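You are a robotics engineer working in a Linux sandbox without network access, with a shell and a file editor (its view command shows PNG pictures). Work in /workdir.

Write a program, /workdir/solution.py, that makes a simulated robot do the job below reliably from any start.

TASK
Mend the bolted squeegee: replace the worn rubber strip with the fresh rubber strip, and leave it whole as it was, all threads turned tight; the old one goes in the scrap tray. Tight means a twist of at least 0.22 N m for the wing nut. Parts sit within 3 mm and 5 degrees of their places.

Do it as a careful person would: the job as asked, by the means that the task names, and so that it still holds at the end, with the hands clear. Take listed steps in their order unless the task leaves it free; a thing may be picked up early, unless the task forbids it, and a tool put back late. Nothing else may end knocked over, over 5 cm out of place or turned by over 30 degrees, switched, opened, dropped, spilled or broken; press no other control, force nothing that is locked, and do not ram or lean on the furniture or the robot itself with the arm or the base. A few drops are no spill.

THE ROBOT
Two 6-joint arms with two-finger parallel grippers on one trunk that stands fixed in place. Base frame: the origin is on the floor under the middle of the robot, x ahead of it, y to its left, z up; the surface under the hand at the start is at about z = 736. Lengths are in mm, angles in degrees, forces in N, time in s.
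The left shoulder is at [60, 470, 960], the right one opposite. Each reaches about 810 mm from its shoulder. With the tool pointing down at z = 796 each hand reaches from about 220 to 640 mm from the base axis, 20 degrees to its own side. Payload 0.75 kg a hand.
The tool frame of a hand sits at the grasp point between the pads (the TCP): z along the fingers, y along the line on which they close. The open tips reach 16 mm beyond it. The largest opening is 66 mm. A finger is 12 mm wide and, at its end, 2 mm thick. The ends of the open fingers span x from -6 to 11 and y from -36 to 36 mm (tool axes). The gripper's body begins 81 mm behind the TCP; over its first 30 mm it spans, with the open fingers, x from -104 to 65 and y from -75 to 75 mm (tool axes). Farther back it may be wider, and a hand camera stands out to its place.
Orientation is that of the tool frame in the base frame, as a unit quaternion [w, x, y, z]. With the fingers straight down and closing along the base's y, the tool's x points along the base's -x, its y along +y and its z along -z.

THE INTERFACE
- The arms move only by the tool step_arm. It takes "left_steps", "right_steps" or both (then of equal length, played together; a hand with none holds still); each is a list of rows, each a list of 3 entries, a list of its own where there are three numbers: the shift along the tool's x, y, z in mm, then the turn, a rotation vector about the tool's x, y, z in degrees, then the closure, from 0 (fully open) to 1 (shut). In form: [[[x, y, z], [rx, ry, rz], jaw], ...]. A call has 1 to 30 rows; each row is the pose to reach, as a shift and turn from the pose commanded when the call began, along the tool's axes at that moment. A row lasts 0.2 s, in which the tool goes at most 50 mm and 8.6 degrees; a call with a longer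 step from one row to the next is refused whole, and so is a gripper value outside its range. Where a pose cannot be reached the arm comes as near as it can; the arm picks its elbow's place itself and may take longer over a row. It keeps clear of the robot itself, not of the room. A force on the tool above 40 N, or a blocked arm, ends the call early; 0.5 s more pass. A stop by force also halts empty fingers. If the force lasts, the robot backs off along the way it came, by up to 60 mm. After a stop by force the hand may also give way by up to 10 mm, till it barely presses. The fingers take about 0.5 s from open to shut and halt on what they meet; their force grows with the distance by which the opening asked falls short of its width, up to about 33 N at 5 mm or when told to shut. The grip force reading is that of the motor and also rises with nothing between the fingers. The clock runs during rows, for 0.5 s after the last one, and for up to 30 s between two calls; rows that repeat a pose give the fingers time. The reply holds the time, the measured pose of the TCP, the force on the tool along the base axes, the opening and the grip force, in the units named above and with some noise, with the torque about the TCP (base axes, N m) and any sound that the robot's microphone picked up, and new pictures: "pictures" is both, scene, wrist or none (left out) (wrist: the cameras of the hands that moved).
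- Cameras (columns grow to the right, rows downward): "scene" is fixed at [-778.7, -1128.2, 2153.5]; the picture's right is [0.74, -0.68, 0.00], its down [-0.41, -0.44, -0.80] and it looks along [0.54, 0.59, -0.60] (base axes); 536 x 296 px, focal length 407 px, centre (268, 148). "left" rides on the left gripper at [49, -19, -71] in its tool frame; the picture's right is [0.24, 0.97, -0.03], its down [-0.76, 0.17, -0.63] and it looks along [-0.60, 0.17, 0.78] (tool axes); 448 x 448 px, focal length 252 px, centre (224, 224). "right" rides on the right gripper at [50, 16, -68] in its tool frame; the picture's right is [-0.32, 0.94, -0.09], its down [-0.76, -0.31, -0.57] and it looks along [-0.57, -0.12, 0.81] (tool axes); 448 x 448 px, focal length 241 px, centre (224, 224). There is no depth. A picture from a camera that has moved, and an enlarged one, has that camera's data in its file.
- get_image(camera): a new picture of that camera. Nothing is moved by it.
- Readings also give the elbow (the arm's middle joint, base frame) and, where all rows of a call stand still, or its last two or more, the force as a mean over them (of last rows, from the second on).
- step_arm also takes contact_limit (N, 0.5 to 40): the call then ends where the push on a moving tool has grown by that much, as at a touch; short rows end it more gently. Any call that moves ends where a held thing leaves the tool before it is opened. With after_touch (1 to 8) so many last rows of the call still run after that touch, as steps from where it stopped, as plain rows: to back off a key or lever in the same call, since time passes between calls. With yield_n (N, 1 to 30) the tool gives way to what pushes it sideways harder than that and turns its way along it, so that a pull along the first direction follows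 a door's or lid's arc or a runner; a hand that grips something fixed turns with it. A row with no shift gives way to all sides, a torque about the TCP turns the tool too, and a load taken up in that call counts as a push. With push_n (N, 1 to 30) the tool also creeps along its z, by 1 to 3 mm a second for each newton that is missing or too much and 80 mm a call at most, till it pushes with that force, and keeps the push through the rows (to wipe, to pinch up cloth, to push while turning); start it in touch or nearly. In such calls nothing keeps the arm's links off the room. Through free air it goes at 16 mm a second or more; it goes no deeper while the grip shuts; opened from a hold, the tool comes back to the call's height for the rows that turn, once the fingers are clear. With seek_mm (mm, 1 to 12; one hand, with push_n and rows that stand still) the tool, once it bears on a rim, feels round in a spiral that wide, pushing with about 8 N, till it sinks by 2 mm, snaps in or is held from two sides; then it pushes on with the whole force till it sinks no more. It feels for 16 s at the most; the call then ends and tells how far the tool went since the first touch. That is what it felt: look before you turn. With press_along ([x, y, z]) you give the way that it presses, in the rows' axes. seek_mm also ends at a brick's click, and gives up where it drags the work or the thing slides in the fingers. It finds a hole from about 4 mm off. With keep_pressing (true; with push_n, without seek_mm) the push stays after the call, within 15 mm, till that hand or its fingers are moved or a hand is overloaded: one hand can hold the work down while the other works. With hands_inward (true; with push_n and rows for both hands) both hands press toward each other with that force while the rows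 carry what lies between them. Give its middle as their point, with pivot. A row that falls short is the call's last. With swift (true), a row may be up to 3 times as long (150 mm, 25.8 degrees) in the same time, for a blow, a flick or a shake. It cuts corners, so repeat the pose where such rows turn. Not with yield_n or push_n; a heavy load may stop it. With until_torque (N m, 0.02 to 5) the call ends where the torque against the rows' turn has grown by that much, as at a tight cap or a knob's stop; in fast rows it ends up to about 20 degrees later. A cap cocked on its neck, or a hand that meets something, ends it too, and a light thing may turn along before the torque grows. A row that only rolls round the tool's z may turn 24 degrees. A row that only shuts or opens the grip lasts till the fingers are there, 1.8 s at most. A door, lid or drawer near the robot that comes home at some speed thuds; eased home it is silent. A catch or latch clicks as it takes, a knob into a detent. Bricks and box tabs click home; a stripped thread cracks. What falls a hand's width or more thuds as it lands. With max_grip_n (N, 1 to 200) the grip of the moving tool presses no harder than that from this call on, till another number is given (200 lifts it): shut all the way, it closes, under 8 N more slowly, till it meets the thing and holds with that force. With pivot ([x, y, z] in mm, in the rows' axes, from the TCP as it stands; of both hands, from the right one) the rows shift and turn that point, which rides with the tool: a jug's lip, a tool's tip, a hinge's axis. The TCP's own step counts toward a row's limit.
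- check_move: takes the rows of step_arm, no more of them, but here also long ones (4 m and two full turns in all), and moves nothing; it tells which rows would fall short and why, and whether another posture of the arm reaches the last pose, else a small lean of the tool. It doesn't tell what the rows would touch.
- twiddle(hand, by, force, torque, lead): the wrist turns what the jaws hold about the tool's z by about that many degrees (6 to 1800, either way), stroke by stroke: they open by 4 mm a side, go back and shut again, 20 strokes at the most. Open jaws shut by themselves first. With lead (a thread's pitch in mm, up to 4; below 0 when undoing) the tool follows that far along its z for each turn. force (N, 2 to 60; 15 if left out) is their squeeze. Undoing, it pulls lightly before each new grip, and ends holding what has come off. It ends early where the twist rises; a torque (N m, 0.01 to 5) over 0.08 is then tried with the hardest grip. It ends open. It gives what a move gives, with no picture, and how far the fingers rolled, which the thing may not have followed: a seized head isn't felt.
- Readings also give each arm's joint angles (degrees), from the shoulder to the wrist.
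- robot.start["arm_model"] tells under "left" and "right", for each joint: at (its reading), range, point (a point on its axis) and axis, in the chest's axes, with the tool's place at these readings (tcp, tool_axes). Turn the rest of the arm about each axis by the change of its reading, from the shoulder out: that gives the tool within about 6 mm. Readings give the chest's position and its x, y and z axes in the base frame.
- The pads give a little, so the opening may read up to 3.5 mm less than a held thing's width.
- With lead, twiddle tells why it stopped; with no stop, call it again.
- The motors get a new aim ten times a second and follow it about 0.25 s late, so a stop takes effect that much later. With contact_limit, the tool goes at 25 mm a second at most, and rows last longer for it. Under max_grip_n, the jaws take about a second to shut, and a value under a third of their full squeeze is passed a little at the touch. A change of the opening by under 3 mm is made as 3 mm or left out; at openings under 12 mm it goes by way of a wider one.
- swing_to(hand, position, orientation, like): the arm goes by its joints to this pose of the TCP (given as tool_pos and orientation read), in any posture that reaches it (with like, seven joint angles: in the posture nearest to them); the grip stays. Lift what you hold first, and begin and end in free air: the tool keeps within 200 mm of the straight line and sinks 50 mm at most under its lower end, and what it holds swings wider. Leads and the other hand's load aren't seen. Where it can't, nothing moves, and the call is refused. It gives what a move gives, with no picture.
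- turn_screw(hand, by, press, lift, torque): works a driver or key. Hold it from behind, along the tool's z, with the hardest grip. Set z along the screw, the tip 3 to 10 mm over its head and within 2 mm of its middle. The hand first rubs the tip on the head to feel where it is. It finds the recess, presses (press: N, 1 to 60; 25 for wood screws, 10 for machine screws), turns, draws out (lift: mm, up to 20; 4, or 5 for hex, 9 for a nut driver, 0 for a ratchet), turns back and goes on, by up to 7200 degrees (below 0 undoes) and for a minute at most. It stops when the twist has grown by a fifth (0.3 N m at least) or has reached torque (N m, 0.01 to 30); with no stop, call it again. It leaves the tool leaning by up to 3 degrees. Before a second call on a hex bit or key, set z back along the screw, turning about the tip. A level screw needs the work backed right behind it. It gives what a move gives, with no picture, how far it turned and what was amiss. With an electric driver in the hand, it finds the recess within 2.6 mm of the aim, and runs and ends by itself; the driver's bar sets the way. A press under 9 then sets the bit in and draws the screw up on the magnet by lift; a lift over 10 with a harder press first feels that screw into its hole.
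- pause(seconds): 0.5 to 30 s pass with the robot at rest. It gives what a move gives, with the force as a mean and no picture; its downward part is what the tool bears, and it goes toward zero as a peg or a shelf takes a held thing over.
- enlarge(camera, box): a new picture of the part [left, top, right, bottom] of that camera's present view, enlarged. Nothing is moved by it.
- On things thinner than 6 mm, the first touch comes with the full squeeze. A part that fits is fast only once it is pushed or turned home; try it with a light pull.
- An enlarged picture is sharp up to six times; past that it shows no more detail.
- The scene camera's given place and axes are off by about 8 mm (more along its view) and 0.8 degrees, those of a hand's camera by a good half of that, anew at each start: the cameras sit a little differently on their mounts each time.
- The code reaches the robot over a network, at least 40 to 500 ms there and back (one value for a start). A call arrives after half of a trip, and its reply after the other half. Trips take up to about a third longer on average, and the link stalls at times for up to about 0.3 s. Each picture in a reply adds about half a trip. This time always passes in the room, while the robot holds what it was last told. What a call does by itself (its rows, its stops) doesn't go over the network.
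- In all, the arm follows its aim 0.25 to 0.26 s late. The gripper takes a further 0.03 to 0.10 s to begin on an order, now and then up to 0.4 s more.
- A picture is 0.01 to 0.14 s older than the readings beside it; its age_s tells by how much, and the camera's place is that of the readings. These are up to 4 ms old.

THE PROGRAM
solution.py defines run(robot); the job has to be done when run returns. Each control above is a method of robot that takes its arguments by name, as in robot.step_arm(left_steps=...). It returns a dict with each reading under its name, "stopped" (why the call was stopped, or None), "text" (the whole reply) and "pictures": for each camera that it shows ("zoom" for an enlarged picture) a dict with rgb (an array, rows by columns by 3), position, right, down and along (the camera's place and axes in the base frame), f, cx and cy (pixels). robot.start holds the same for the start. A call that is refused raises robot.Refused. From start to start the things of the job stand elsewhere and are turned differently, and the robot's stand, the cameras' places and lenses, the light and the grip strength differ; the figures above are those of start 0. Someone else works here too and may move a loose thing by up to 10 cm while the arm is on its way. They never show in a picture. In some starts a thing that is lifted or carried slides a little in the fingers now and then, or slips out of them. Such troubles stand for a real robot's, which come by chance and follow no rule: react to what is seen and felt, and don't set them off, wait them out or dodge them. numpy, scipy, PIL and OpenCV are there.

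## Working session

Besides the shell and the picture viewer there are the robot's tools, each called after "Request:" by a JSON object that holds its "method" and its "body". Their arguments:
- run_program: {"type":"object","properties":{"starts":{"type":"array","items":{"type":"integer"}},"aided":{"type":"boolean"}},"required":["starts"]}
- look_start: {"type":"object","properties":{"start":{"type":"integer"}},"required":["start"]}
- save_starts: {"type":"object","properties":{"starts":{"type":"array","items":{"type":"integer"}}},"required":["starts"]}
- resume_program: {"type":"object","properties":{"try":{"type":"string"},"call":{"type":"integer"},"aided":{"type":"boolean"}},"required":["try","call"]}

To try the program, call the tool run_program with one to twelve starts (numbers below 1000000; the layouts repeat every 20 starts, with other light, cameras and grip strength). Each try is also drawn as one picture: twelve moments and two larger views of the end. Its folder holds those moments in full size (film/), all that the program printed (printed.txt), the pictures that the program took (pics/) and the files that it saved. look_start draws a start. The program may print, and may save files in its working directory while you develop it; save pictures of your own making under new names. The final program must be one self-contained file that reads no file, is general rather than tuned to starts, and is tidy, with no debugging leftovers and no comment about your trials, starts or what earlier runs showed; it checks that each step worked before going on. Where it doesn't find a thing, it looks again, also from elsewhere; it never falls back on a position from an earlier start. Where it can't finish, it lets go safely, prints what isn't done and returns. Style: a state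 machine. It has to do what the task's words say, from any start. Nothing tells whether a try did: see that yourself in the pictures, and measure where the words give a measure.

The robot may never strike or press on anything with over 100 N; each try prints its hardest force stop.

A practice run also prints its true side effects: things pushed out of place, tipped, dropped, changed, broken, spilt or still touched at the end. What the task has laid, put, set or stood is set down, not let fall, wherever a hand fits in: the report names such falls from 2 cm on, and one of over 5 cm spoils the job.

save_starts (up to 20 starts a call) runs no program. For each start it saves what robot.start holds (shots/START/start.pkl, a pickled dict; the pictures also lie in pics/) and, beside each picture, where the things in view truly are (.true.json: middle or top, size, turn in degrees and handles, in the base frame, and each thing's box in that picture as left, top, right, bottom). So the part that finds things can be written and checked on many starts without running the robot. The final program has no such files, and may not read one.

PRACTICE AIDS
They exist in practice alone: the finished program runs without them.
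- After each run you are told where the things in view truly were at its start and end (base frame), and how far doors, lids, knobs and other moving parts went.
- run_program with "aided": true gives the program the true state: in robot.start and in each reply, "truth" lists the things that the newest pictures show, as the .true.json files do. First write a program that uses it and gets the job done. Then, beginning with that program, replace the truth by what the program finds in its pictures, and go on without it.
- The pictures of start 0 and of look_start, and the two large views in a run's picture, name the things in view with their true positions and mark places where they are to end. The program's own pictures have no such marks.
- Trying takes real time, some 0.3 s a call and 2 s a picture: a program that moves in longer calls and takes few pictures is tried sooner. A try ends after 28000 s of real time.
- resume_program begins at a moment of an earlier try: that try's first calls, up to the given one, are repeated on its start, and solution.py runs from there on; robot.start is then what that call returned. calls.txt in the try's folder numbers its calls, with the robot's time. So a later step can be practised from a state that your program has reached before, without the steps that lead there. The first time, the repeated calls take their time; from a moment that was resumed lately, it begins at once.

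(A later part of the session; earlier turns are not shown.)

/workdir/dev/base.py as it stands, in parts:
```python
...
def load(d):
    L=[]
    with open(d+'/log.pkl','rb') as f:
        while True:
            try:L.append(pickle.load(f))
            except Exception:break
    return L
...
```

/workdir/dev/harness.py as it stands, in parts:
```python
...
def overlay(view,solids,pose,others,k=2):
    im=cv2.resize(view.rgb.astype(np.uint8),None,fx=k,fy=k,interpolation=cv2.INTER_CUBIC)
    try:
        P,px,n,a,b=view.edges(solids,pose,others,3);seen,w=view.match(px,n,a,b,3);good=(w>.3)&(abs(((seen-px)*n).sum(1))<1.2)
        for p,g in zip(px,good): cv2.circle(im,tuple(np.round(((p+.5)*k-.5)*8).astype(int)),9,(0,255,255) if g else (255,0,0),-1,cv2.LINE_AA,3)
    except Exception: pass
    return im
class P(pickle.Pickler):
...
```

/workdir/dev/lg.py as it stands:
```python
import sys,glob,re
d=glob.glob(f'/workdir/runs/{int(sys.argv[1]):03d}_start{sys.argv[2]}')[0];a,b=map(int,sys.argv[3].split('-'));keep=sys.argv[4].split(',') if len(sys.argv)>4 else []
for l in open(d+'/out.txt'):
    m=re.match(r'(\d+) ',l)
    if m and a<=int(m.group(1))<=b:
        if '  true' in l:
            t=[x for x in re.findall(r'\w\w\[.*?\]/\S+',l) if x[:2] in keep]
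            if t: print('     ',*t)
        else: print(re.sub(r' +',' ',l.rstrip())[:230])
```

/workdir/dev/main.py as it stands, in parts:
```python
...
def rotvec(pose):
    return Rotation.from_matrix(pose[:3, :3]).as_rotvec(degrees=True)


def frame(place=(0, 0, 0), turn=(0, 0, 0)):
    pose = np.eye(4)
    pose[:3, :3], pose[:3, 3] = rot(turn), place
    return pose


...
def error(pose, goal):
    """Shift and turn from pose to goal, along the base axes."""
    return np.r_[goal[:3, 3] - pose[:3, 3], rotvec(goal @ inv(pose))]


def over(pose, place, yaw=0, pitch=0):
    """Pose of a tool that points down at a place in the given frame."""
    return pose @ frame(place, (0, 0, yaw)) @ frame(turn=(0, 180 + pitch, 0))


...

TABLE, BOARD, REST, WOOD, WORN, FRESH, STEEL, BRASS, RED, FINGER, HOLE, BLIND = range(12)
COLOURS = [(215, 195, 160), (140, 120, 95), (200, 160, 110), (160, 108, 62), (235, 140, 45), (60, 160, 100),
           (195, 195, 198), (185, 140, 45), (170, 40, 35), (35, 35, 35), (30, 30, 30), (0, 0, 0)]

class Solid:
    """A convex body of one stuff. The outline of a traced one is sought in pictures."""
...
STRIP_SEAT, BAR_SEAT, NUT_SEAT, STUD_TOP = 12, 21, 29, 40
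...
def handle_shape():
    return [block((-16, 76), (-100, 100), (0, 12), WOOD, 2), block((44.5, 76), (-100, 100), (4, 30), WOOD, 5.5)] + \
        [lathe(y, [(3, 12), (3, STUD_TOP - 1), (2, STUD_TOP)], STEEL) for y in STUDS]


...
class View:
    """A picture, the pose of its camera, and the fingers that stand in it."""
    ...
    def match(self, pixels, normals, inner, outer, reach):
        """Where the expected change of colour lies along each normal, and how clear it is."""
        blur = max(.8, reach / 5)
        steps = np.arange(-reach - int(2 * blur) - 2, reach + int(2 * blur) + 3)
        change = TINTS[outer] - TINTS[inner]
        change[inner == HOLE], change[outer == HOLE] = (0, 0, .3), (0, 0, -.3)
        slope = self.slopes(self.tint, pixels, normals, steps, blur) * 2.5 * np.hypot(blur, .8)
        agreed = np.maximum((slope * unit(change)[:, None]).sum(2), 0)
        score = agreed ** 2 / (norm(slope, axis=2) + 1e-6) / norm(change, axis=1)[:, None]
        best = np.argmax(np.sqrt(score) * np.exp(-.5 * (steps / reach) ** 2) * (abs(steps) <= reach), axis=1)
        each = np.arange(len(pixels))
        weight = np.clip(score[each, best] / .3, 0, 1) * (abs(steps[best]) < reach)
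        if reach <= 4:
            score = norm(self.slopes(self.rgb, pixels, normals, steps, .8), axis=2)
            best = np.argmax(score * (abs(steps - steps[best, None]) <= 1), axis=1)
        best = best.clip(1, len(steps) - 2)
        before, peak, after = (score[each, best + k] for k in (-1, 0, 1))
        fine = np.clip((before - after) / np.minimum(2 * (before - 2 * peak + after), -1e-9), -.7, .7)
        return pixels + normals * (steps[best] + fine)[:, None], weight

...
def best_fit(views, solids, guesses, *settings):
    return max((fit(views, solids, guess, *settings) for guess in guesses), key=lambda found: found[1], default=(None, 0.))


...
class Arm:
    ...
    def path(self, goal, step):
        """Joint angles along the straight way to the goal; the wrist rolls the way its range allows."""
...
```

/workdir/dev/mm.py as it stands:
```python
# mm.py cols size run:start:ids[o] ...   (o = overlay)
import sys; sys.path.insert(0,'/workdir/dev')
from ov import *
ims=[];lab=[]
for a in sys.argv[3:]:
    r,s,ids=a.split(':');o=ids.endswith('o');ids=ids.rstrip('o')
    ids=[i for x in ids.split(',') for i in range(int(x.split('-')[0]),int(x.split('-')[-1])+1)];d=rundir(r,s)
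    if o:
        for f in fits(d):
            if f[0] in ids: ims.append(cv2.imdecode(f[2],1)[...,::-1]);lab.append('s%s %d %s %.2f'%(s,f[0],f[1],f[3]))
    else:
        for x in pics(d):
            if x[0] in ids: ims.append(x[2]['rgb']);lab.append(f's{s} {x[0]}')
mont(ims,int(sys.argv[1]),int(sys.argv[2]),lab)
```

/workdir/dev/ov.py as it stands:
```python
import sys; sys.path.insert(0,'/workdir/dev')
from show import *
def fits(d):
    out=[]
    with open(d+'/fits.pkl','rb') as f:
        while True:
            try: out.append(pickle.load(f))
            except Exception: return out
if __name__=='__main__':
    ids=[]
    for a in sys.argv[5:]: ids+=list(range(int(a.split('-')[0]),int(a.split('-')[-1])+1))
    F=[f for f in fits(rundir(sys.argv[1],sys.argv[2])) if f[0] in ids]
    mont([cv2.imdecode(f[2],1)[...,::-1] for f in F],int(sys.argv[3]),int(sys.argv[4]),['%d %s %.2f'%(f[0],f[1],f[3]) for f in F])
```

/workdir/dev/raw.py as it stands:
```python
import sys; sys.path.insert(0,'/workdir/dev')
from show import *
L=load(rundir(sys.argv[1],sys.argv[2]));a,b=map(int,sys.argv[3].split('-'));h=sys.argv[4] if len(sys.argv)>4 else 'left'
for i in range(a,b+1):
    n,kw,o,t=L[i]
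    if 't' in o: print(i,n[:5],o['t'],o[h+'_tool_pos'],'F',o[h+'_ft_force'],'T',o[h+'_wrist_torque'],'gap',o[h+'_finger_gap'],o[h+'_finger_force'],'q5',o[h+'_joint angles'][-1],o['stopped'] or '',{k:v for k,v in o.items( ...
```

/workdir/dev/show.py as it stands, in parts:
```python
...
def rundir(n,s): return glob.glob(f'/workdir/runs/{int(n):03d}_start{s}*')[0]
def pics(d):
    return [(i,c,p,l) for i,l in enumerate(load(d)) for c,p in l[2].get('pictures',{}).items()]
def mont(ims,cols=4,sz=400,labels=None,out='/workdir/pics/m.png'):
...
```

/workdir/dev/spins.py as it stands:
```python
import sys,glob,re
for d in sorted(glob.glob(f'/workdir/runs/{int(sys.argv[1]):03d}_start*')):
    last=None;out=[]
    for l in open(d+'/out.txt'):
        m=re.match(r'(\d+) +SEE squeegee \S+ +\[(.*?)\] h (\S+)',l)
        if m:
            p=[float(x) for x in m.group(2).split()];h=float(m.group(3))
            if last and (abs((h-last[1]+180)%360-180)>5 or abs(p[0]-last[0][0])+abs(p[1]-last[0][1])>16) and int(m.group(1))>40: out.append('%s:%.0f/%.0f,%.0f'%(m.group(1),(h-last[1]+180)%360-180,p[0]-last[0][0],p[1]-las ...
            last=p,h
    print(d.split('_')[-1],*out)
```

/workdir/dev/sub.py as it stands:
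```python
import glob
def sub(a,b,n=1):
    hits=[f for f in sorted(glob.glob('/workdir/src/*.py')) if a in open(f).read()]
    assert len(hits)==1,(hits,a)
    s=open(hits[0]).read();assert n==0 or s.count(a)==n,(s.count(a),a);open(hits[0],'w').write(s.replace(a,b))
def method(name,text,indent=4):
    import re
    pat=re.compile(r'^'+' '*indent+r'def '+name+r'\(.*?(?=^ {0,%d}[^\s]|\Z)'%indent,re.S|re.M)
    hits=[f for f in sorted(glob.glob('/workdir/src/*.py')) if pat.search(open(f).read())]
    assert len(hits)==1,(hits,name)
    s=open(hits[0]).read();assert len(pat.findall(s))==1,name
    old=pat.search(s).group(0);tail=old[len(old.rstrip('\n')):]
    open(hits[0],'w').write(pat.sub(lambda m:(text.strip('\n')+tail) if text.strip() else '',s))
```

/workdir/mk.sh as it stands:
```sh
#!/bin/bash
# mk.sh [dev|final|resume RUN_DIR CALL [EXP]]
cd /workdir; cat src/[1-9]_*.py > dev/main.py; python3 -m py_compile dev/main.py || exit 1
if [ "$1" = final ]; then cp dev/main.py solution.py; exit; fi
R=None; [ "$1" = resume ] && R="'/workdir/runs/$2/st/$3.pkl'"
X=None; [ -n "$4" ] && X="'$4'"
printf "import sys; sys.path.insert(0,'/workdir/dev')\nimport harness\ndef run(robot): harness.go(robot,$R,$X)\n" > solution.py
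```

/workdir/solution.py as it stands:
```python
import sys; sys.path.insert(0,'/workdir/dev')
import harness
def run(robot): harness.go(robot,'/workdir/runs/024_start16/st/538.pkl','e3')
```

```bash
cd /workdir && grep CAL runs/024*/out.txt runs/021*/out.txt; python3 dev/lg.py 24 8 565-600 fr,bo | cut -c1-170; python3 - <<'E'
import sys; sys.path.insert(0,'dev')
from base import load
import glob
for d in sorted(glob.glob('runs/024_start[68]')+glob.glob('runs/021_start[01]*')):
    L=load(d);out=[]
    for i,(n,kw,o,t) in enumerate(L):
        for x in o.get('truth',[]):
            if x['name'][:2]=='fr': out.append((x['foot_top_z'][1]-x['foot_top_z'][0],x['size'][2]))
    import collections;print(d,collections.Counter(out).most_common(6))
E
```

```text
runs/024_start1/out.txt:CAL [ 0.   0.1 -0.1 -0.9 -0.   0.3] 1.054 left over 0.66
runs/024_start14/out.txt:CAL [ 0.   0.2 -0.6 -0.3  0.4 -4.9] 0.938 left over 0.92
runs/024_start16/out.txt:CAL [-0.   0.2 -0.2  4.4 -2.5  0.6] 1.073 left over 1.71
runs/024_start19/out.txt:CAL [ 0.   0.1 -0.4 -3.9 -0.6 -1.7] 1.077 left over 0.64
runs/024_start6/out.txt:CAL [-0.   0.2  0.2  0.5  1.6  3.6] 0.931 left over 0.63
runs/024_start8/out.txt:CAL [ 0.   0.5  0.5 -1.3 -2.7 -3.3] 0.948 left over 0.66
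runs/021_start0/out.txt:CAL [-0.   0.1  0.  -1.7 -0.2  1.6] 1.016 left over 0.68
runs/021_start13/out.txt:CAL [ 0.   0.1  0.3 -2.2 -0.2  0.1] 1.038 left over 0.54
runs/021_start14/out.txt:CAL [ 0.   0.2 -0.4 -0.3  0.3 -4.8] 0.938 left over 1.05
runs/021_start6/out.txt:CAL [-0.   0.2  0.1  0.5  1.7  3.7] 0.93 left over 0.7
565 l move [335. 77.5 806.8] err [ 0.5 -0.2 -0.7 -0.1 0. 0.1] q5 -63
      bo[393, 39, 755]/-122/0 fr[329, 79, 799]/-122/1
566 SEE fresh strip 0.87 [346.6 75.3 793. ] h -31.6 d [-0.3 -0.5 4.2 -0.1 0.4 0. ] loc [ 4.2 11.7 14.4]
      bo[393, 39, 755]/-122/0 fr[329, 79, 799]/-122/1
567 SEE squeegee 0.66 [377.9 56.8 730.9] h -31.8 d [-0.2 0.2 0.4 -0.1 0. -0.2]
568 l move [365.7 59.3 793.9] err [ 1.4 -0.7 -1.2 0.2 -0. 0.4] q5 -65
570 l settle 2 [ 0.2 -0.3 -0.2 0.9 0.6 -0. ]
      bo[393, 39, 755]/-122/0 fr[360, 61, 787]/-122/1
571 SEE fresh strip 0.87 [377.9 57.1 780. ] h -31.7 d [ 0.1 0.2 0.1 0. -0. -0. ] loc [ 4.4 11.7 14.3]
571 SEE squeegee 0.80 [377.2 57. 730.6] h -31.0 d [-0.7 0.1 -0.3 -0. 0. 0.8]
581 l settle 10 [ 1.1 -0.3 0.1 0.3 0.1 0.2]
      bo[393, 39, 755]/-122/0 fr[359, 61, 786]/-122/1
582 SEE fresh strip 0.86 [376.1 57. 779.1] h -31.2 d [-0. -0.1 0. 0. 0.1 -0. ] loc [ 4.4 11.7 14.2]
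582 SEE squeegee 0.79 [376.9 56.8 730.6] h -31.0 d [-0.3 -0.2 -0. -0. 0. 0. ]
587 l settle 5 [ 0.1 0.3 -0.6 0.8 0.3 0. ]
590 l move [364.6 58.9 755.6] err [-1.1 2.3 -3.5 0.4 0.3 0. ] q5 -64
594 l move [364.6 58.9 798.3] err [ 0.1 0.5 0.2 0.2 -0.1 -0.1] q5 -64
594 !!! SETBACK fit_on the fresh strip does not go onto the studs
594 === STATE recover fresh strip
595 r grip 52 52.0
596 r move [ 300. -423. 979.2] err [ 1.1 0.3 0.7 0. -0.1 0. ] q5 11
597 l move [364.5 58.5 829.2] err [ 1.4 -2.2 4.3 -0.3 -0.3 -0.1] q5 -64
597 === STATE park fresh strip
598 l move [402.1 345.1 820.8] err [ 2.7 -0.2 2.7 -0.2 -0.7 0.2] q5 -70
      bo[422, 345, 800]/-94/26 fr[390, 347, 823]/-95/22
599 SEE parts board 0.41 [501.1 340.7 728.4] h -4.2 d [-0.8 -1.6 0.3 -0. 0. -0.1]
599 SEE fresh strip 0.19 FAIL [409.9 349.7 802.3] h -4.6 d [-1.3 0.7 -1.5 -0.6 0.1 -0.3] loc [ 4.4 11.7 14.2]
599 SEE fresh strip 0.27 FAIL [411.2 356.2 800.2] h -4.7 d [-0.5 1.2 -3.6 -2. -6. -0.5] loc [ 4.4 11.7 14.2]
600 l move [401.3 343.6 771. ] err [-4.6 0.9 -9.3 0.3 1. -0.1] q5 -70
runs/021_start0 [((9.0, 9.0), 560), ((13.0, 9.0), 512), ((10.0, 9.0), 43), ((19.0, 9.0), 15), ((18.0, 9.0), 6), ((11.0, 9.0), 2)]
runs/021_start13 [((9.0, 9.0), 522), ((14.0, 9.0), 426), ((10.0, 9.0), 23), ((20.0, 9.0), 14), ((21.0, 9.0), 7), ((19.0, 9.0), 3)]
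runs/021_start14 [((12.0, 8.0), 330), ((11.0, 8.0), 273)]
runs/024_start6 [((12.0, 8.0), 538), ((9.0, 8.0), 346), ((17.0, 8.0), 13), ((8.0, 8.0), 12), ((18.0, 8.0), 9), ((15.0, 8.0), 7)]
runs/024_start8 [((12.0, 9.0), 562), ((63.0, 9.0), 54), ((64.0, 9.0), 37), ((17.0, 9.0), 21), ((65.0, 9.0), 18), ((61.0, 9.0), 15)]
```

```bash
cd /workdir && python3 dev/lg.py 24 14 588-597 fr | cut -c1-300; python3 dev/raw.py 24 14 594-596 | cut -c1-400; python3 - <<'E'
import pickle,json,numpy as np
d=pickle.load(open('/workdir/shots/14/start.pkl','rb'));m=d['arm_model']['left'];print(m['range'],m['at'],m['point'])
for s in range(20):
    t={x['name']:x for x in json.load(open(f'/workdir/shots/{s}/pics/000_scene.true.json'))['things']}
    f=t.get('fresh rubber strip');print(s,f and round(np.hypot(f['centre'][0]-60,f['centre'][1]-470)),end='; ')
E
python3 dev/lg.py 24 6 632-668 wi | cut -c1-170
```

```text
588 r move [349.6 -94.3 789.7] err [ 0.8 0.5 1.9 0.4 -0.2 0.1] q5 -33
589 r move [349.6 -94.3 751.7] err [ 0.3 -0.2 -4.2 0. 0. -0.2] q5 -33
590 r grip 52 51.8
591 r move [351. -93.4 846.4] err [-0.3 0.8 -1.3 -0.1 0. 0.3] q5 -33
      fr[237, 462, 753]/-84/0
592 SEE worn strip 0.88 [ 356.4 -103.2 734.2] h -2.2 d [ -5.4 -3.7 -11.9 -0.4 2.9 -0.6]
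593 r move [ 300. -423.1 980.7] err [ 0.4 -0.2 -2.2 0.2 0.2 0.2] q5 12
593 === STATE pick fresh strip
594 l move [238.9 458.6 830.7] err [ 0.4 -0.2 -0.1 -0.2 -0.3 -0.2] q5 -75
596 !!! SETBACK pick left hand out of reach, approached as far as the arm can: row 2 (row 2: the arm would meet the robot's body; short by 8.0 mm and 0.0 degrees)
596 === STATE recover fresh strip
597 r grip 52 51.8
594 step_ 845.7 [236.0, 458.4, 829.6] F [2.1, -0.8, 8.6] T [-0.02, 0.38, 0.13] gap 58.7 0.1 q5 -75.0  {"left joints allow a turn about the tool's z of": [100.0, -250.0]}
595 step_ 846.7 [235.9, 458.3, 816.2] F [2.1, -2.6, 7.6] T [0.12, 0.34, -0.03] gap 58.7 0.0 q5 -75.7  {'left hand out of reach, approached as far as the arm can': "row 2 (row 2: the arm would meet the robot's body; short by 8.0 mm and 0.0 degrees)", "left joints allow a turn about the tool's z of": [0.0, 0.0]}
596 swing 847.6 [235.9, 458.4, 816.0] F [1.4, -0.3, -1.9] T [0.05, 0.07, -0.04] gap 58.7 0.0 q5 -75.7  
[[-175.0, 175.0], [-104.0, 70.0], [0.0, 0.0], [2.0, 178.0], [-175.0, 175.0], [-105.0, 126.0], [-175.0, 175.0]] [30.76, -13.76, 0.01, 109.2, -0.09, 85.23, 30.65] [[60.0, 470.0, -48.1], [60.0, 470.0, 0.0], [60.0, 470.0, 0.0], [48.4, 476.9, 305.6], [219.5, 375.1, 286.6], [305.0, 324.2, 277.1], [304.1, 325.0, 172.4]]
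0 279; 1 361; 2 357; 3 307; 4 367; 5 234; 6 372; 7 308; 8 358; 9 221; 10 276; 11 366; 12 333; 13 361; 14 177; 15 277; 16 271; 17 256; 18 329; 19 295; 634 l settle 8 [ 0.1 0.3 -0.9 -0.5 -0.5 -0.1]
      wi[454, 160, 786]/-154/1 wi[566, 323, 751]/-94/0 wi[560, 249, 751]/86/0
635 SEE wing nut 0.83 [444.7 160. 770.3] h -64.9 d [-0.2 0.1 -0.2 0.1 -0.1 -0. ] loc [ 0.5 0.7 24.6]
635 SEE squeegee 0.48 FAIL [394. 124.3 727.8] h -54.9 d [ 2.1 1.8 0.4 0.1 0. -0. ]
      wi[454, 160, 786]/-154/1 wi[566, 323, 751]/-94/0 wi[560, 249, 751]/86/0
636 SEE wing nut 0.82 [444.6 160. 770.2] h -64.9 d [-0. 0.1 -0.1 -0. -0.1 -0.1] loc [ 0.5 0.7 24.8]
636 SEE squeegee 0.48 FAIL [393.9 124.3 727.8] h -54.9 d [ 2.1 1.8 0.3 0.1 0. -0.1]
637 l move [445.9 160.8 784. ] err [-0.2 -0.1 0.6 -0.2 -0.1 0.5] q5 149
638 press 4.0 [445.6 161.3 782.5]
640 roll 289 q5 -139 tw 0.10 0.26 [443.2 161.4 780.9] 30.4
641 press 0 [443.2 161.7 782.2]
642 l grip 44 43.4
643 l move [443. 161.3 812.2] err [-1.4 2. 0.4 -0.1 -0.1 0. ] q5 -139
      wi[452, 163, 773]/-83/0 wi[566, 323, 751]/-94/0 wi[560, 249, 751]/86/0
644 SEE squeegee 0.81 [390. 124.5 727.3] h -56.6 d [-1.9 2. -0.1 0. 0.2 -1.8]
644 SEE wing nut 0.81 [444.7 161.1 758.9] h 5.9 d [ 0.1 0.8 -0.6 -0. 0. 2.6] loc [-0.6 65.7 31.7]
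644 === STATE screw_on wing nut
647 l move [444.7 161.1 812.8] err [-0.6 -0. 0.3 -0.4 -0. -0. ] q5 150
      wi[452, 163, 773]/-83/0 wi[566, 323, 751]/-94/0 wi[560, 249, 751]/86/0
648 SEE squeegee 0.59 [390.1 125.1 727.2] h -56.5 d [-0. -0.2 -0.2 -0.2 0.4 0.2]
648 SEE wing nut 0.89 [444.2 161.5 758.4] h 5.7 d [-0.4 0.4 -0.1 -0. -0. -0.4] loc [-0.5 65. 31.7]
649 l move [444.2 161.5 802.3] err [-1. 0.6 1.4 -0.3 -0. -0. ] q5 150
650 l move [444.2 161.5 782.3] err [-0.5 0.4 0.4 -0.3 -0. -0. ] q5 150
      wi[452, 163, 773]/-83/0 wi[566, 323, 751]/-94/0 wi[560, 249, 751]/86/0
651 SEE squeegee 0.54 FAIL [391.7 126.4 727.2] h -56.5 d [ 2. 1. -0. -0.1 0.2 -0.1]
652 SEE squeegee 0.50 FAIL [390.1 125.8 726.6] h -56.7 d [ 0.4 0.3 -0.6 -0.1 0.1 -0.2]
652 !!! SETBACK screw_on the wing nut is not where it was
652 === STATE recover wing nut
653 r grip 52 51.5
654 r move [ 300. -423. 977.3] err [ 2.2 1. 1. 0.1 -0.2 0. ] q5 11
655 l grip 46 46.3
656 l move [444. 161.4 827.3] err [-1.7 0.9 0.3 -0. 0.1 0.1] q5 150
657 l move [389.7 125.5 967.3] err [-1.6 1.6 0.9 0.2 0.1 0. ] q5 39
      wi[452, 163, 773]/-83/0 wi[566, 323, 751]/-94/0 wi[560, 249, 751]/86/0
658 SEE squeegee 0.96 [391. 124.6 728.9] h -56.5 d [-4.1 -1.2 1.6 0.4 0.4 3.5]
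658 SEE squeegee 0.96 [390.9 124.7 729. ] h -56.5 d [-0.1 0.1 0.2 0.2 0.3 -0. ]
659 l move [445.7 160.3 820.3] err [-0.4 0.3 1. -0.2 -0.2 -0. ] q5 35
      wi[452, 163, 773]/-83/0 wi[566, 323, 751]/-94/0 wi[560, 249, 751]/86/0
660 SEE squeegee 0.91 [389.9 125.8 727.5] h -56.7 d [-1. 1.1 -1.5 0.3 0.2 -0.1]
660 SEE wing nut 0.78 [444.5 162.1 758.8] h 4.6 d [ 0. 0.6 -0.3 -0. -0. -0.9] loc [-0.5 65.5 31.4]
660 === STATE screw_on wing nut
661 l move [444.5 162.1 812.7] err [-1. 0.9 -2.1 0.1 -0.1 -0. ] q5 150
      wi[452, 163, 773]/-83/0 wi[566, 323, 751]/-94/0 wi[560, 249, 751]/86/0
662 SEE squeegee 0.58 [389.8 124.8 727.1] h -56.4 d [-0.1 -1.6 -0.3 -0.2 0.4 0.3]
662 SEE wing nut 0.87 [444. 161.5 758.1] h 5.5 d [-0.3 0.5 0. -0. -0. 0.7] loc [-0.6 65.1 31.4]
663 l move [444. 161.5 802. ] err [ 0.1 -0. 0.1 0. -0.2 -0. ] q5 150
664 l move [444. 161.5 782. ] err [ 0.4 -0.5 0.5 -0. -0.3 0.1] q5 150
      wi[452, 163, 773]/-83/0 wi[566, 323, 751]/-94/0 wi[560, 249, 751]/86/0
665 SEE squeegee 0.48 FAIL [391.4 126.5 727.1] h -56.5 d [ 1.9 1.2 -0. -0.1 0.3 -0.1]
666 SEE squeegee 0.50 FAIL [390.3 126.2 726.6] h -56.7 d [ 0.8 0.9 -0.6 -0.1 0.2 -0.3]
666 !!! SETBACK screw_on the wing nut is not where it was
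666 === STATE recover wing nut
667 r grip 52 51.5
668 r move [ 300. -423. 977.3] err [ 1.3 0.7 0.8 0.1 -0.2 0. ] q5 11
```

```bash
cd /workdir && python3 dev/mm.py 3 420 24:6:635,648,651o 24:14:169o
```

```text
(no output)
```

View /workdir/pics/m.png

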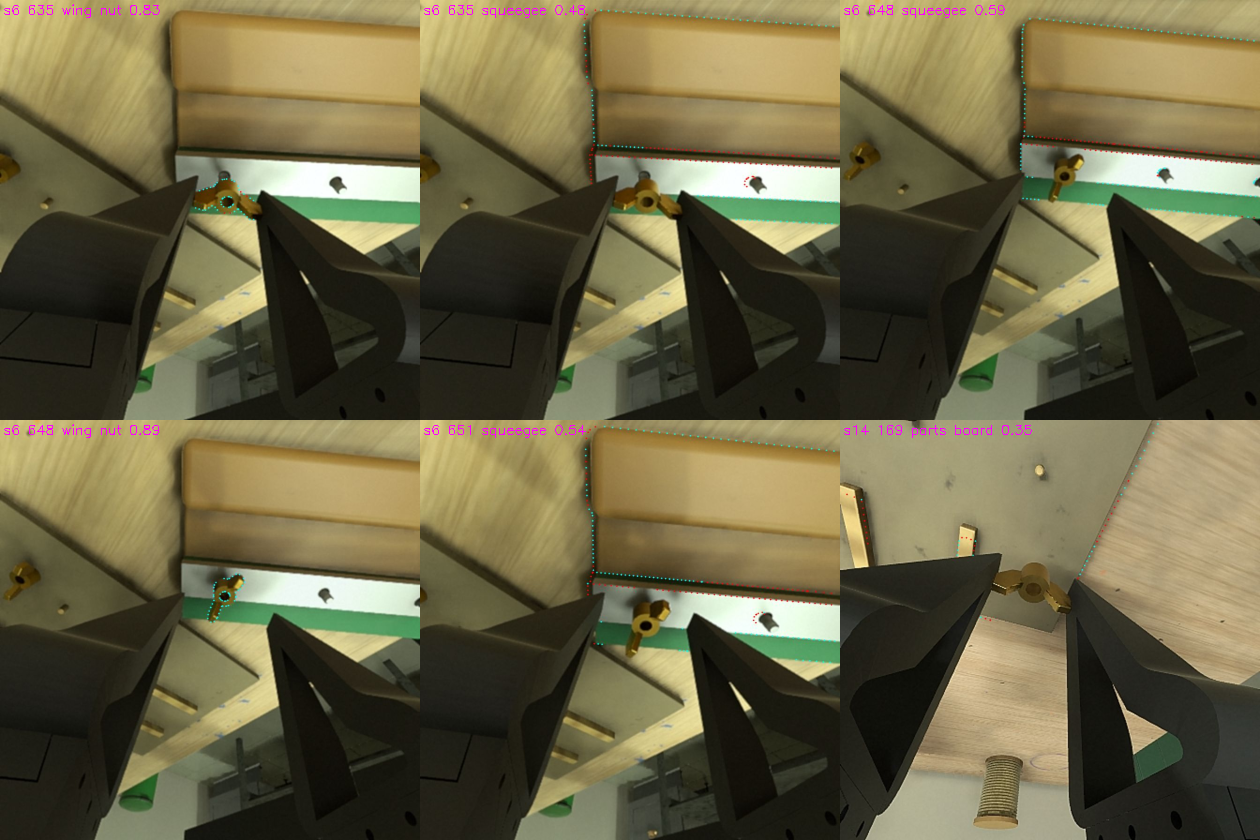

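```bash
cd /workdir && cat > dev/e4.py <<'E'
from main import *
def go(j,R):
    L=j.left;first=True
    def ok(T):
        nonlocal first
        rows=[inv(L.command)@P for P in (frame((80,0,150))@T,frame((80,0,0))@T,T)]
        o=R.r.check_move(left_steps=[[P[:3,3].tolist(),rotvec(P).tolist(),0] for P in rows])
        if first: print({k:v for k,v in o.items() if k!='truth'});first=False
        return o['text']
    for y in (462,380):
      for z in (765,800,850):
        for yaw,lean in ((0,0),(90,0),(-90,0),(90,10),(-90,10),(90,20),(-90,20)):
            out=[]
            for x in range(290,170,-10):
                t=ok(frame((x,y,z),(0,lean,0))@over(np.eye(4),(0,0,0),yaw))
                if 'short' in t and 'row 3' in t: break
            print(y,z,yaw,lean,'fails at x',x,t[:150].replace('\n',' ') if z==765 and lean==0 and y==462 else '')
E
./mk.sh dev x x e4; cat solution.py
```

```text
import sys; sys.path.insert(0,'/workdir/dev')
import harness
def run(robot): harness.go(robot,None,'e4')
```

Request:
{"method": "run_program", "body": {"starts": [14], "aided": true}}

```text
start 14: the program ran to its end; ended at 48 s after 365 calls; force stops 0; side effects: none; picture: runs/026_start14/film.png
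truly, at the start (base frame, mm): bolted squeegee middle [352.0, 179.0, 751.0], turned -82.0 degrees; fresh rubber strip middle [237.0, 462.0, 753.0], turned -84.0 degrees; clamp bar middle [324.0, 175.0, 755.0], turned -82.0 degrees; wing nut middle [315.0, 240.0, 771.0], turned -87.0 degrees; wing nut middle [324.0, 175.0, 769.0], turned 62.0 degrees; wing nut middle [334.0, 110.0, 769.0], turned -82.0 degrees; worn rubber strip middle [313.0, 174.0, 747.0], turned -82.0 degrees; scrap top [352.0, -89.0, 736.0], turned -89.0 degrees; scrap tray middle [352.0, -89.0, 746.0], turned -89.0 degrees; squeegee parts board middle [335.0, 472.0, 741.0], turned -84.0 degrees; leaflet middle [643.0, 261.0, 865.0], turned -84.0 degrees
truly, at the end (base frame, mm): bolted squeegee middle [352.0, 179.0, 751.0], turned -82.0 degrees; fresh rubber strip middle [237.0, 462.0, 753.0], turned -84.0 degrees; clamp bar middle [324.0, 175.0, 755.0], turned -82.0 degrees; wing nut middle [315.0, 240.0, 771.0], turned -87.0 degrees; wing nut middle [324.0, 175.0, 769.0], turned 62.0 degrees; wing nut middle [334.0, 110.0, 769.0], turned -82.0 degrees; worn rubber strip middle [313.0, 174.0, 747.0], turned -82.0 degrees; scrap top [352.0, -89.0, 736.0], turned -89.0 degrees; scrap tray middle [352.0, -89.0, 746.0], turned -89.0 degrees; squeegee parts board middle [335.0, 472.0, 741.0], turned -84.0 degrees; leaflet middle [643.0, 261.0, 865.0], turned -84.0 degrees
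380 850 -90 20 fails at x 180
```

```bash
cd /workdir && cut -c1-400 runs/026_start14/out.txt; cat dev/ov.py dev/show.py | head -50
```

```text
{'stopped': None, 'text': 'every row is in reach', 'every row is in reach': '', 'pictures': {}}
462 765 0 0 fails at x 230 left hand would fall short: row 3 (row 3: the arm would meet the robot's body; short by 4.0 mm and 0.0 degrees; no clear posture reaches the last pose
462 765 90 0 fails at x 240 left hand would fall short: row 3 (row 3: the arm would meet the robot's body; short by 8.0 mm and 0.0 degrees; no clear posture reaches the last pose
462 765 -90 0 fails at x 240 left hand would fall short: row 3 (row 3: the arm would meet the robot's body; short by 6.0 mm and 0.0 degrees; no clear posture reaches the last pose
462 765 90 10 fails at x 220 
462 765 -90 10 fails at x 220 
462 765 90 20 fails at x 210 
462 765 -90 20 fails at x 210 
462 800 0 0 fails at x 220 
462 800 90 0 fails at x 240 
462 800 -90 0 fails at x 240 
462 800 90 10 fails at x 220 
462 800 -90 10 fails at x 220 
462 800 90 20 fails at x 210 
462 800 -90 20 fails at x 210 
462 850 0 0 fails at x 180 
462 850 90 0 fails at x 220 
462 850 -90 0 fails at x 220 
462 850 90 10 fails at x 210 
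462 850 -90 10 fails at x 210 
462 850 90 20 fails at x 200 
462 850 -90 20 fails at x 200 
380 765 0 0 fails at x 230 
380 765 90 0 fails at x 230 
380 765 -90 0 fails at x 230 
380 765 90 10 fails at x 220 
380 765 -90 10 fails at x 220 
380 765 90 20 fails at x 210 
380 765 -90 20 fails at x 210 
380 800 0 0 fails at x 190 
380 800 90 0 fails at x 230 
380 800 -90 0 fails at x 230 
380 800 90 10 fails at x 220 
380 800 -90 10 fails at x 220 
380 800 90 20 fails at x 210 
380 800 -90 20 fails at x 210 
380 850 0 0 fails at x 180 
380 850 90 0 fails at x 210 
380 850 -90 0 fails at x 210 
380 850 90 10 fails at x 190 
380 850 -90 10 fails at x 190 
380 850 90 20 fails at x 180 
380 850 -90 20 fails at x 180 
END cpu 0.39213940900000005
import sys; sys.path.insert(0,'/workdir/dev')
from show import *
def fits(d):
    out=[]
    with open(d+'/fits.pkl','rb') as f:
        while True:
            try: out.append(pickle.load(f))
            except Exception: return out
if __name__=='__main__':
    ids=[]
    for a in sys.argv[5:]: ids+=list(range(int(a.split('-')[0]),int(a.split('-')[-1])+1))
    F=[f for f in fits(rundir(sys.argv[1],sys.argv[2])) if f[0] in ids]
    mont([cv2.imdecode(f[2],1)[...,::-1] for f in F],int(sys.argv[3]),int(sys.argv[4]),['%d %s %.2f'%(f[0],f[1],f[3]) for f in F])
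import sys; sys.path.insert(0,'/workdir/dev')
from base import *
import cv2,glob
def rundir(n,s): return glob.glob(f'/workdir/runs/{int(n):03d}_start{s}*')[0]
def pics(d):
    return [(i,c,p,l) for i,l in enumerate(load(d)) for c,p in l[2].get('pictures',{}).items()]
def mont(ims,cols=4,sz=400,labels=None,out='/workdir/pics/m.png'):
    rows=(len(ims)+cols-1)//cols;W=np.zeros((rows*sz,cols*sz,3),np.uint8)
    for i,im in enumerate(ims):
        k=sz/max(im.shape[:2]);im=cv2.resize(np.ascontiguousarray(im),None,fx=k,fy=k,interpolation=cv2.INTER_AREA if k<1 else cv2.INTER_CUBIC)[:sz,:sz]
        if im.ndim==2: im=np.dstack([im]*3)
        im=np.ascontiguousarray(im)
        if labels: cv2.putText(im,str(labels[i]),(3,14),0,.45,(255,0,255),1)
        W[i//cols*sz:i//cols*sz+im.shape[0],i%cols*sz:i%cols*sz+im.shape[1]]=im
    cv2.imwrite(out,W[...,::-1])
if __name__=='__main__':
    P=pics(rundir(sys.argv[1],sys.argv[2]))
    if len(sys.argv)==3: print([(i,c[0]) for i,c,p,l in P])
    else:
        ids=[]
        for a in sys.argv[5:]:
            ids+=list(range(int(a.split('-')[0]),int(a.split('-')[-1])+1))
        S=[x for x in P if x[0] in ids]
        mont([x[2]['rgb'] for x in S],int(sys.argv[3]),int(sys.argv[4]),[f'{x[0]} {x[1]}' for x in S])
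```

```bash
cd /workdir && python3 - <<'E'
import pickle
for s in range(20):
    d=pickle.load(open(f'shots/{s}/start.pkl','rb'));print(s,[round(x) for x in d['right_tool_pos']],[round(x) for x in d['left_tool_pos']],end='; ')
E
cat > dev/rp.py <<'E'
# replay recorded fits:  cases(runs,name,every)
import sys; sys.path.insert(0,'/workdir/dev')
from ov import *
import main as M
def cases(d,name,every=1,remap=None):
    P={i:p for i,c,p,l in pics(d)}
    F=[f for f in fits(d) if f[1]==name and f[0] in P][::every]
    for f in F:
        n,_,_,share,pose,eye,guesses,spread,rest,B=f
        mk=lambda b:[([M.Solid(p,(remap(p,s) if remap else s),t) for p,s,t in so],T) for so,T in b]
        own,others,fing=map(mk,B)
        yield n,M.View(P[n],eye,fing),own[0][0],guesses,spread,others,rest[0],share,pose
E
du -sh runs; df -h /workdir | tail -1
```

```text
0 [287, -33, 952] [377, 343, 1075]; 1 [330, -129, 1042] [315, 162, 1033]; 2 [266, -116, 1081] [325, 141, 1058]; 3 [337, -107, 999] [429, 320, 1028]; 4 [346, -72, 996] [456, 307, 1014]; 5 [354, 8, 964] [338, 307, 1037]; 6 [336, -111, 993] [312, 169, 1078]; 7 [281, -73, 1075] [372, 191, 1012]; 8 [273, -97, 1076] [328, 133, 1028]; 9 [280, -76, 1084] [410, 248, 1013]; 10 [285, -57, 1042] [372, 282, 1042]; 11 [329, -131, 999] [320, 152, 1048]; 12 [353, -25, 987] [348, 327, 1057]; 13 [340, -97, 1011] [314, 164, 1053]; 14 [289, -22, 1016] [303, 326, 1037]; 15 [352, -30, 963] [350, 230, 1086]; 16 [290, 5, 1038] [292, 338, 1065]; 17 [349, -60, 989] [342, 243, 1080]; 18 [336, -111, 1007] [381, 294, 1032]; 19 [285, 48, 955] [278, 384, 1076]; 2.7G	runs
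/dev/vda        252G  4.1G   78G   5% /
```

```bash
cd /workdir && cp dev/main.py dev/old.py && python3 - <<'E'
import sys; sys.path.insert(0,'dev')
from sub import *
sub('TABLE, BOARD, REST, WOOD, WORN, FRESH, STEEL, BRASS, RED, FINGER, HOLE, BLIND = range(12)','TABLE, BOARD, REST, WOOD, WORN, FRESH, STEEL, BRASS, RED, FINGER, HOLE, BLIND, STUD = range(13)')
sub('(30, 30, 30), (0, 0, 0)]','(30, 30, 30), (0, 0, 0), (130, 130, 130)]')
sub('(2, STUD_TOP)], STEEL)','(2, STUD_TOP)], STUD)')
sub('''        best = np.argmax(np.sqrt(score)''','''        # Studs mirror the room and the wood ends in its own shadow, so any change will do there.
        either = (inner == STUD) | (inner == WOOD) & (outer <= BOARD)
        score[either] = norm(slope[either], axis=2) / .35
        best = np.argmax(np.sqrt(score)''')
E
./mk.sh dev; cat > dev/t20.py <<'E'
from rp import *
import sys
from multiprocessing import Pool
def remap(p,s): return M.STUD if s==M.STEEL and len(p)>40 else s
def job(a):
    out=[]
    for n,v,so,g,sp,oth,re,sh,pose in cases(rundir(*a),'squeegee',3,remap):
        p,s=M.best_fit([v],so,g,sp,oth,re);out.append((n,sh,s,np.linalg.norm(M.error(p,pose)[:3]),np.linalg.norm(M.error(p,g[0])[:3]),np.linalg.norm(M.error(pose,g[0])[:3])))
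    o=np.array(out);k=o[:,1]>.35
    return a,len(o),'old',np.percentile(o[k,1],[3,20,50]),'new',np.percentile(o[k,2],[3,20,50]),'moved',np.percentile(o[k,3],[50,90,100]),'fromguess',o[k,5].mean().round(2),o[k,4].mean().round(2),'bad',o[~k,1],o[~k,2]
with Pool(2) as P:
    for r in P.map(job,[(24,6),(24,14),(24,1),(24,16),(24,19),(21,0),(21,13)],1): print(*r)
E
time python3 dev/t20.py
```

```text
(24, 6) 48 old [0.48 0.58 0.9 ] new [0.54 0.6  0.89] moved [0.08 1.42 2.71] fromguess 2.15 2.01 bad [0.06] [0.11]
(24, 14) 23 old [0.72 0.79 0.82] new [0.64 0.76 0.81] moved [ 0.02  0.18 18.69] fromguess 2.56 1.82 bad [] []
(24, 1) 23 old [0.72 0.79 0.82] new [0.64 0.76 0.81] moved [ 0.02  0.18 18.69] fromguess 2.56 1.82 bad [] []
(24, 16) 67 old [0.35 0.43 0.84] new [0.38 0.55 0.85] moved [ 0.16  2.16 61.42] fromguess 9.29 7.95 bad [0.16 0.32 0.23 0.06 0.2  0.14 0.04 0.3  0.13 0.26 0.2  0.23 0.13 0.21 0.12 0.19 0.14 0.04 0.27 0.18 0.34 0.34 0.28 0.2  0.22 0.14 0.34 0.24 0.1  0.32 0.25 0.05] [0.48 0.42 0.29 0.2  0.27 0.21 0.21 0.42 0.36 0.34 0.3  0.35 0.26 0.32 0.25 0.24 0.31 0.19 0.5  0.4  0.44 0.4  0.31 0.34 0.34 0.29 0.41 0.29 0.18 0.33 0.47 0.16]
(24, 19) 37 old [0.7  0.86 0.89] new [0.73 0.86 0.89] moved [0.05 0.15 4.27] fromguess 2.6 2.49 bad [0.07 0.08 0.05 0.1  0.07 0.08 0.09 0.09 0.07] [0.29 0.31 0.36 0.31 0.35 0.23 0.32 0.24 0.36]
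(21, 0) 51 old [0.69 0.79 0.85] new [0.75 0.82 0.88] moved [0.04 0.19 1.54] fromguess 1.01 0.98 bad [0.07] [0.1]
(21, 13) 42 old [0.78 0.85 0.89] new [0.78 0.84 0.89] moved [0.05 0.28 1.94] fromguess 1.61 1.56 bad [] []
real	0m31.092s
user	1m0.575s
sys	0m0.985s
```

```bash
cd /workdir && sed -i "s/_start{s}\*')/_start{s}')/" dev/show.py && sed -i 's|axis=2) / .35|axis=2) / .8|' src/2_vision.py && ./mk.sh dev && cat > dev/t21.py <<'E'
from rp import *
from harness import overlay
def remap(p,s): return M.STUD if s==M.STEEL and len(p)>40 else s
ims=[];lab=[]
for n,v,so,g,sp,oth,re,sh,pose in cases(rundir(24,6),'squeegee',1,remap):
    if n in (635,651):
        p,s=M.best_fit([v],so,g,sp,oth,re);ims.append(overlay(v,so,p,oth,3)[:800,500:1300]);lab.append('%d %.2f'%(n,s))
    if n>651: break
mont(ims,2,640,lab)
E
python3 dev/t21.py
```

```text
(no output)
```

View /workdir/pics/m.png

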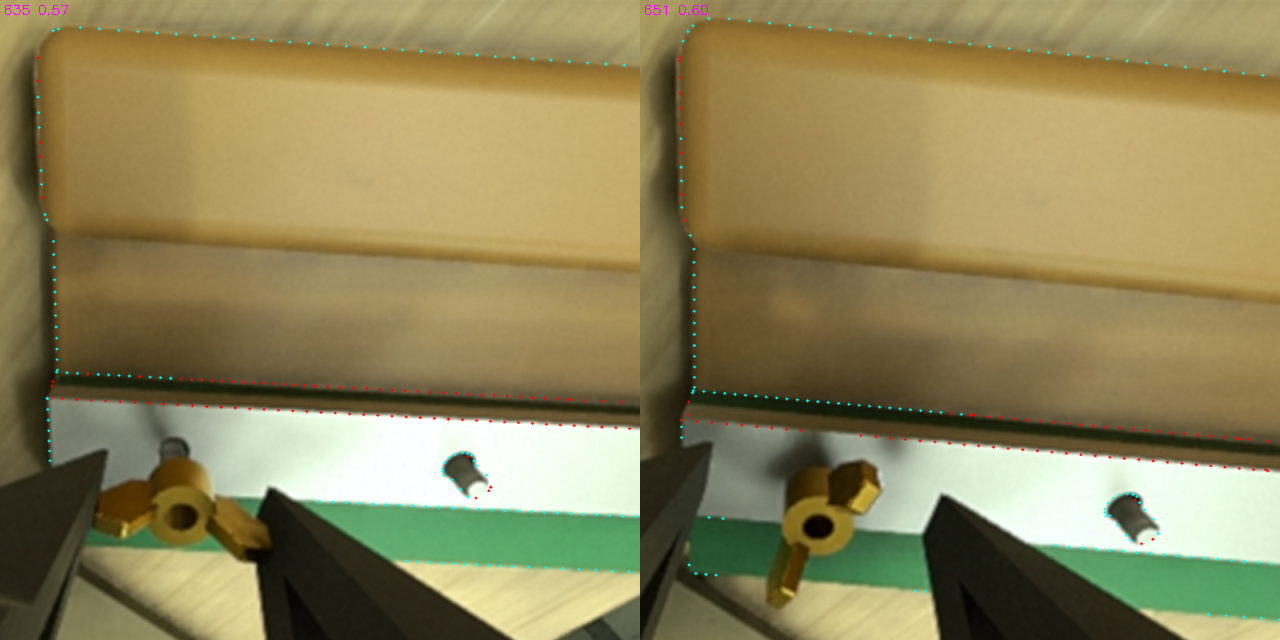

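```bash
cd /workdir && python3 - <<'E'
import sys; sys.path.insert(0,'dev')
from sub import *
sub('''        # Studs mirror the room and the wood ends in its own shadow, so any change will do there.
        either = (inner == STUD) | (inner == WOOD) & (outer <= BOARD)
''','''        # Steel mirrors the room and the wood ends in its own shadow, so any change will do there.
        either = (inner == STUD) | (inner == STEEL) & (outer == FRESH) | (inner == WOOD) & (outer <= BOARD)
''')
E
./mk.sh dev; python3 dev/t20.py | cut -c1-330; python3 dev/spins.py 24; python3 dev/lg.py 24 6 750-935 | grep -v "SEE squee\|move\|press\|grip 4" | cut -c1-140 | awk 'NR>30 && NR<100'
```

```text
(24, 6) 48 old [0.48 0.58 0.9 ] new [0.7  0.75 0.89] moved [0.06 1.41 2.68] fromguess 2.15 2.0 bad [0.06] [0.07]
(24, 14) 23 old [0.72 0.79 0.82] new [0.63 0.76 0.82] moved [ 0.03  0.14 18.7 ] fromguess 2.56 1.82 bad [] []
(24, 1) 46 old [0.81 0.82 0.87] new [0.82 0.84 0.89] moved [0.03 0.12 0.21] fromguess 1.63 1.63 bad [0.24 0.2  0.2  0.22 0.26 0.22 0.27 0.22] [0.3  0.21 0.29 0.25 0.3  0.24 0.26 0.25]
(24, 16) 67 old [0.35 0.43 0.84] new [0.34 0.52 0.84] moved [ 0.17  2.55 62.47] fromguess 9.29 7.8 bad [0.16 0.32 0.23 0.06 0.2  0.14 0.04 0.3  0.13 0.26 0.2  0.23 0.13 0.21 0.12 0.19 0.14 0.04 0.27 0.18 0.34 0.34 0.28 0.2  0.22 0.14 0.34 0.24 0.1  0.32 0.25 0.05] [0.25 0.39 0.28 0.08 0.24 0.17 0.09 0.41 0.33 0.33 0.28 0.3  0.24
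(24, 19) 37 old [0.7  0.86 0.89] new [0.73 0.86 0.89] moved [0.05 0.15 4.35] fromguess 2.6 2.48 bad [0.07 0.08 0.05 0.1  0.07 0.08 0.09 0.09 0.07] [0.12 0.19 0.2  0.17 0.14 0.15 0.16 0.1  0.16]
(21, 0) 51 old [0.69 0.79 0.85] new [0.73 0.82 0.87] moved [0.03 0.24 1.58] fromguess 1.01 0.98 bad [0.07] [0.04]
(21, 13) 42 old [0.78 0.85 0.89] new [0.83 0.85 0.9 ] moved [0.06 0.25 1.87] fromguess 1.61 1.58 bad [] []
start1
start14 50:-5/-4,-0
start16 50:4/13,-22
start19 55:-4/9,11
start6 923:-12/-7,14
start8 781:171/-47,231 791:-60/-85,114
813 roll 179 q5 -56 tw 0.06 0.22 [449.6 159.5 779.1] 30.4
816 roll -179 q5 123 tw -0.10 -0.08 [451.1 158.3 781.5] 43.4
817 SEE wing nut 0.82 [449.4 158.5 757.2] h 90.2 d [ 0.3 -0.1 -0.6 0. 0. 2.5] loc [ 0.2 65.4 29.5]
819 l settle 2 [-0.9 0.5 0.8 -0.4 0.3 0.1]
820 l grip 0 30.4
822 roll 180 q5 -56 tw 0.01 0.20 [449.5 159.3 779.3] 30.4
825 roll -180 q5 123 tw 0.04 -0.11 [450.9 157.8 781.3] 43.4
826 SEE wing nut 0.84 [449.8 158. 756.6] h 90.4 d [ 0.4 -0. -0.8 0. 0. 0.6] loc [ 0.3 65.5 28.7]
829 l settle 3 [-0.6 0.5 -0.2 -0.4 0.2 -0.2]
830 l grip 0 30.4
833 roll 180 q5 -56 tw 0.11 0.11 [451.1 159.2 779.7] 30.4
836 roll -180 q5 123 tw 0.00 -0.11 [453.2 156.7 783.1] 43.4
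837 SEE wing nut 0.79 [451.5 156.8 756.3] h 89.5 d [ 0.5 -0.1 -0.5 0. -0. -0.2] loc [ 0.4 65.5 28.2]
841 l settle 4 [-0.6 0.6 1.6 -0.2 0. -0.1]
842 l grip 0 30.4
844 roll 179 q5 -56 tw 0.04 0.20 [452.3 158.4 777.3] 30.4
847 roll -180 q5 123 tw -0.05 -0.19 [455.1 155.7 780.9] 43.4
848 SEE wing nut 0.84 [454.4 155.9 755.6] h 91.1 d [ 0.6 0.1 -0.9 0. 0. 2.4] loc [ 0.2 65.7 27.3]
849 roll 87 q5 38 tw 0.03 0.23 [454.7 156. 780.7] 43.4
853 l settle 4 [-0.2 0.3 -0.5 -0.8 0.3 0.4]
854 l grip 0 11.7
856 roll 18 q5 19 tw 0.11 0.21 [456.4 155. 777. ] 11.7
857 roll 18 q5 1 tw 0.09 0.17 [456.2 154.5 776.9] 11.7
858 roll 18 q5 -17 tw 0.05 0.09 [455.4 154.1 776.6] 11.7
859 roll 18 q5 -35 tw 0.07 0.21 [455. 153.8 776.4] 11.7
860 roll 18 q5 -53 tw 0.10 0.20 [454.6 153.8 776.3] 11.7
861 roll 18 q5 -71 tw 0.13 0.14 [453.8 153.8 776.3] 11.7
862 roll 18 q5 -89 tw 0.16 0.13 [453.3 154. 776.2] 11.7
863 roll 18 q5 -107 tw 0.07 0.21 [452.9 154.5 775.5] 11.7
864 roll 18 q5 -125 tw 0.14 0.20 [452.7 155. 775.2] 11.7
868 roll -248 q5 122 tw -0.00 -0.20 [453.7 153.1 777.5] 43.7
869 SEE wing nut 0.82 [453.9 155.7 755.1] h 114.3 d [ 0.5 0.3 -0.4 0. -0. 3.2] loc [ 0. 65.7 26.9]
870 roll 63 q5 61 tw 0.07 0.16 [453.4 153.1 777.5] 43.7
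878 l settle 8 [-0.2 0.6 0.8 -0.3 -0.3 -0.1]
879 l grip 0 11.7
881 roll 18 q5 42 tw 0.11 0.19 [455.3 155.7 775.5] 11.7
882 roll 18 q5 24 tw 0.01 0.12 [455.2 155.6 775.4] 11.7
883 roll 18 q5 6 tw 0.14 0.20 [455.1 155.5 775.3] 11.7
884 roll 18 q5 -12 tw 0.11 0.20 [455. 155.4 775.2] 11.7
885 roll 18 q5 -30 tw 0.04 0.14 [454.9 155.5 775.2] 11.7
886 roll 18 q5 -48 tw 0.03 0.15 [454.7 155.5 775.1] 11.7
887 roll 18 q5 -66 tw 0.01 0.20 [454.2 155.3 774.5] 11.7
888 roll 18 q5 -84 tw 0.03 0.16 [454.1 155.5 774.2] 11.7
889 roll 18 q5 -102 tw -0.03 0.09 [454. 155.5 774.1] 11.7
893 roll -226 q5 123 tw -0.04 -0.19 [454.5 154.8 775.7] 43.7
894 SEE wing nut 0.79 [453.7 155.9 754.8] h 137.0 d [ 0.5 0. -0.4 -0. 0. 2.9] loc [ 0.2 65.5 26.5]
895 roll 41 q5 84 tw 0.05 0.19 [454.7 154.8 775.7] 43.7
902 l settle 7 [-0.1 0.4 -0.6 -1.2 -0.7 -0.1]
903 l grip 0 12.0
905 roll 18 q5 65 tw 0.06 0.22 [455.3 156.3 776.7] 12.0
906 roll 18 q5 47 tw 0.10 0.20 [455. 156.2 775.3] 11.7
907 roll 18 q5 29 tw 0.10 0.18 [454.9 156.1 774.6] 11.7
908 roll 18 q5 11 tw 0.17 0.26 [454.6 155.9 773.8] 12.0
909 roll 18 q5 -6 tw 0.33 0.35 [454.2 155.9 773.3] 12.0
910 roll 8 q5 -14 tw 0.47 0.46 [453.6 156.1 773.5] 12.2
911 roll 8 q5 -22 tw 0.52 0.45 [452.8 156.4 773.2] 12.5
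912 roll 8 q5 -29 tw 0.52 0.51 [451.6 157.5 772.8] 12.5
915 roll -153 q5 122 tw -0.02 -0.22 [453.5 155.5 775.8] 43.9
917 !!! SETBACK screw_on the wing nut is not where it was
917 === STATE recover wing nut
918 r grip 52 51.5
926 SEE wing nut 0.82 [451.7 159.2 754.5] h 54.4 d [ 0.6 -0.2 -0.2 0. 0. 9.6] loc [ 0.3 65.7 26.3]
926 === STATE screw_on wing nut
928 SEE wing nut 0.71 [451.9 158.3 754.3] h 53.6 d [ 0.1 -0. -0.2 0. -0. -0.8] loc [ 0.1 65.2 26.1]
932 !!! SETBACK screw_on the wing nut is not where it was
932 === STATE give_up wing nut
933 r grip 66 66.0
935 l grip 66 66.0
```

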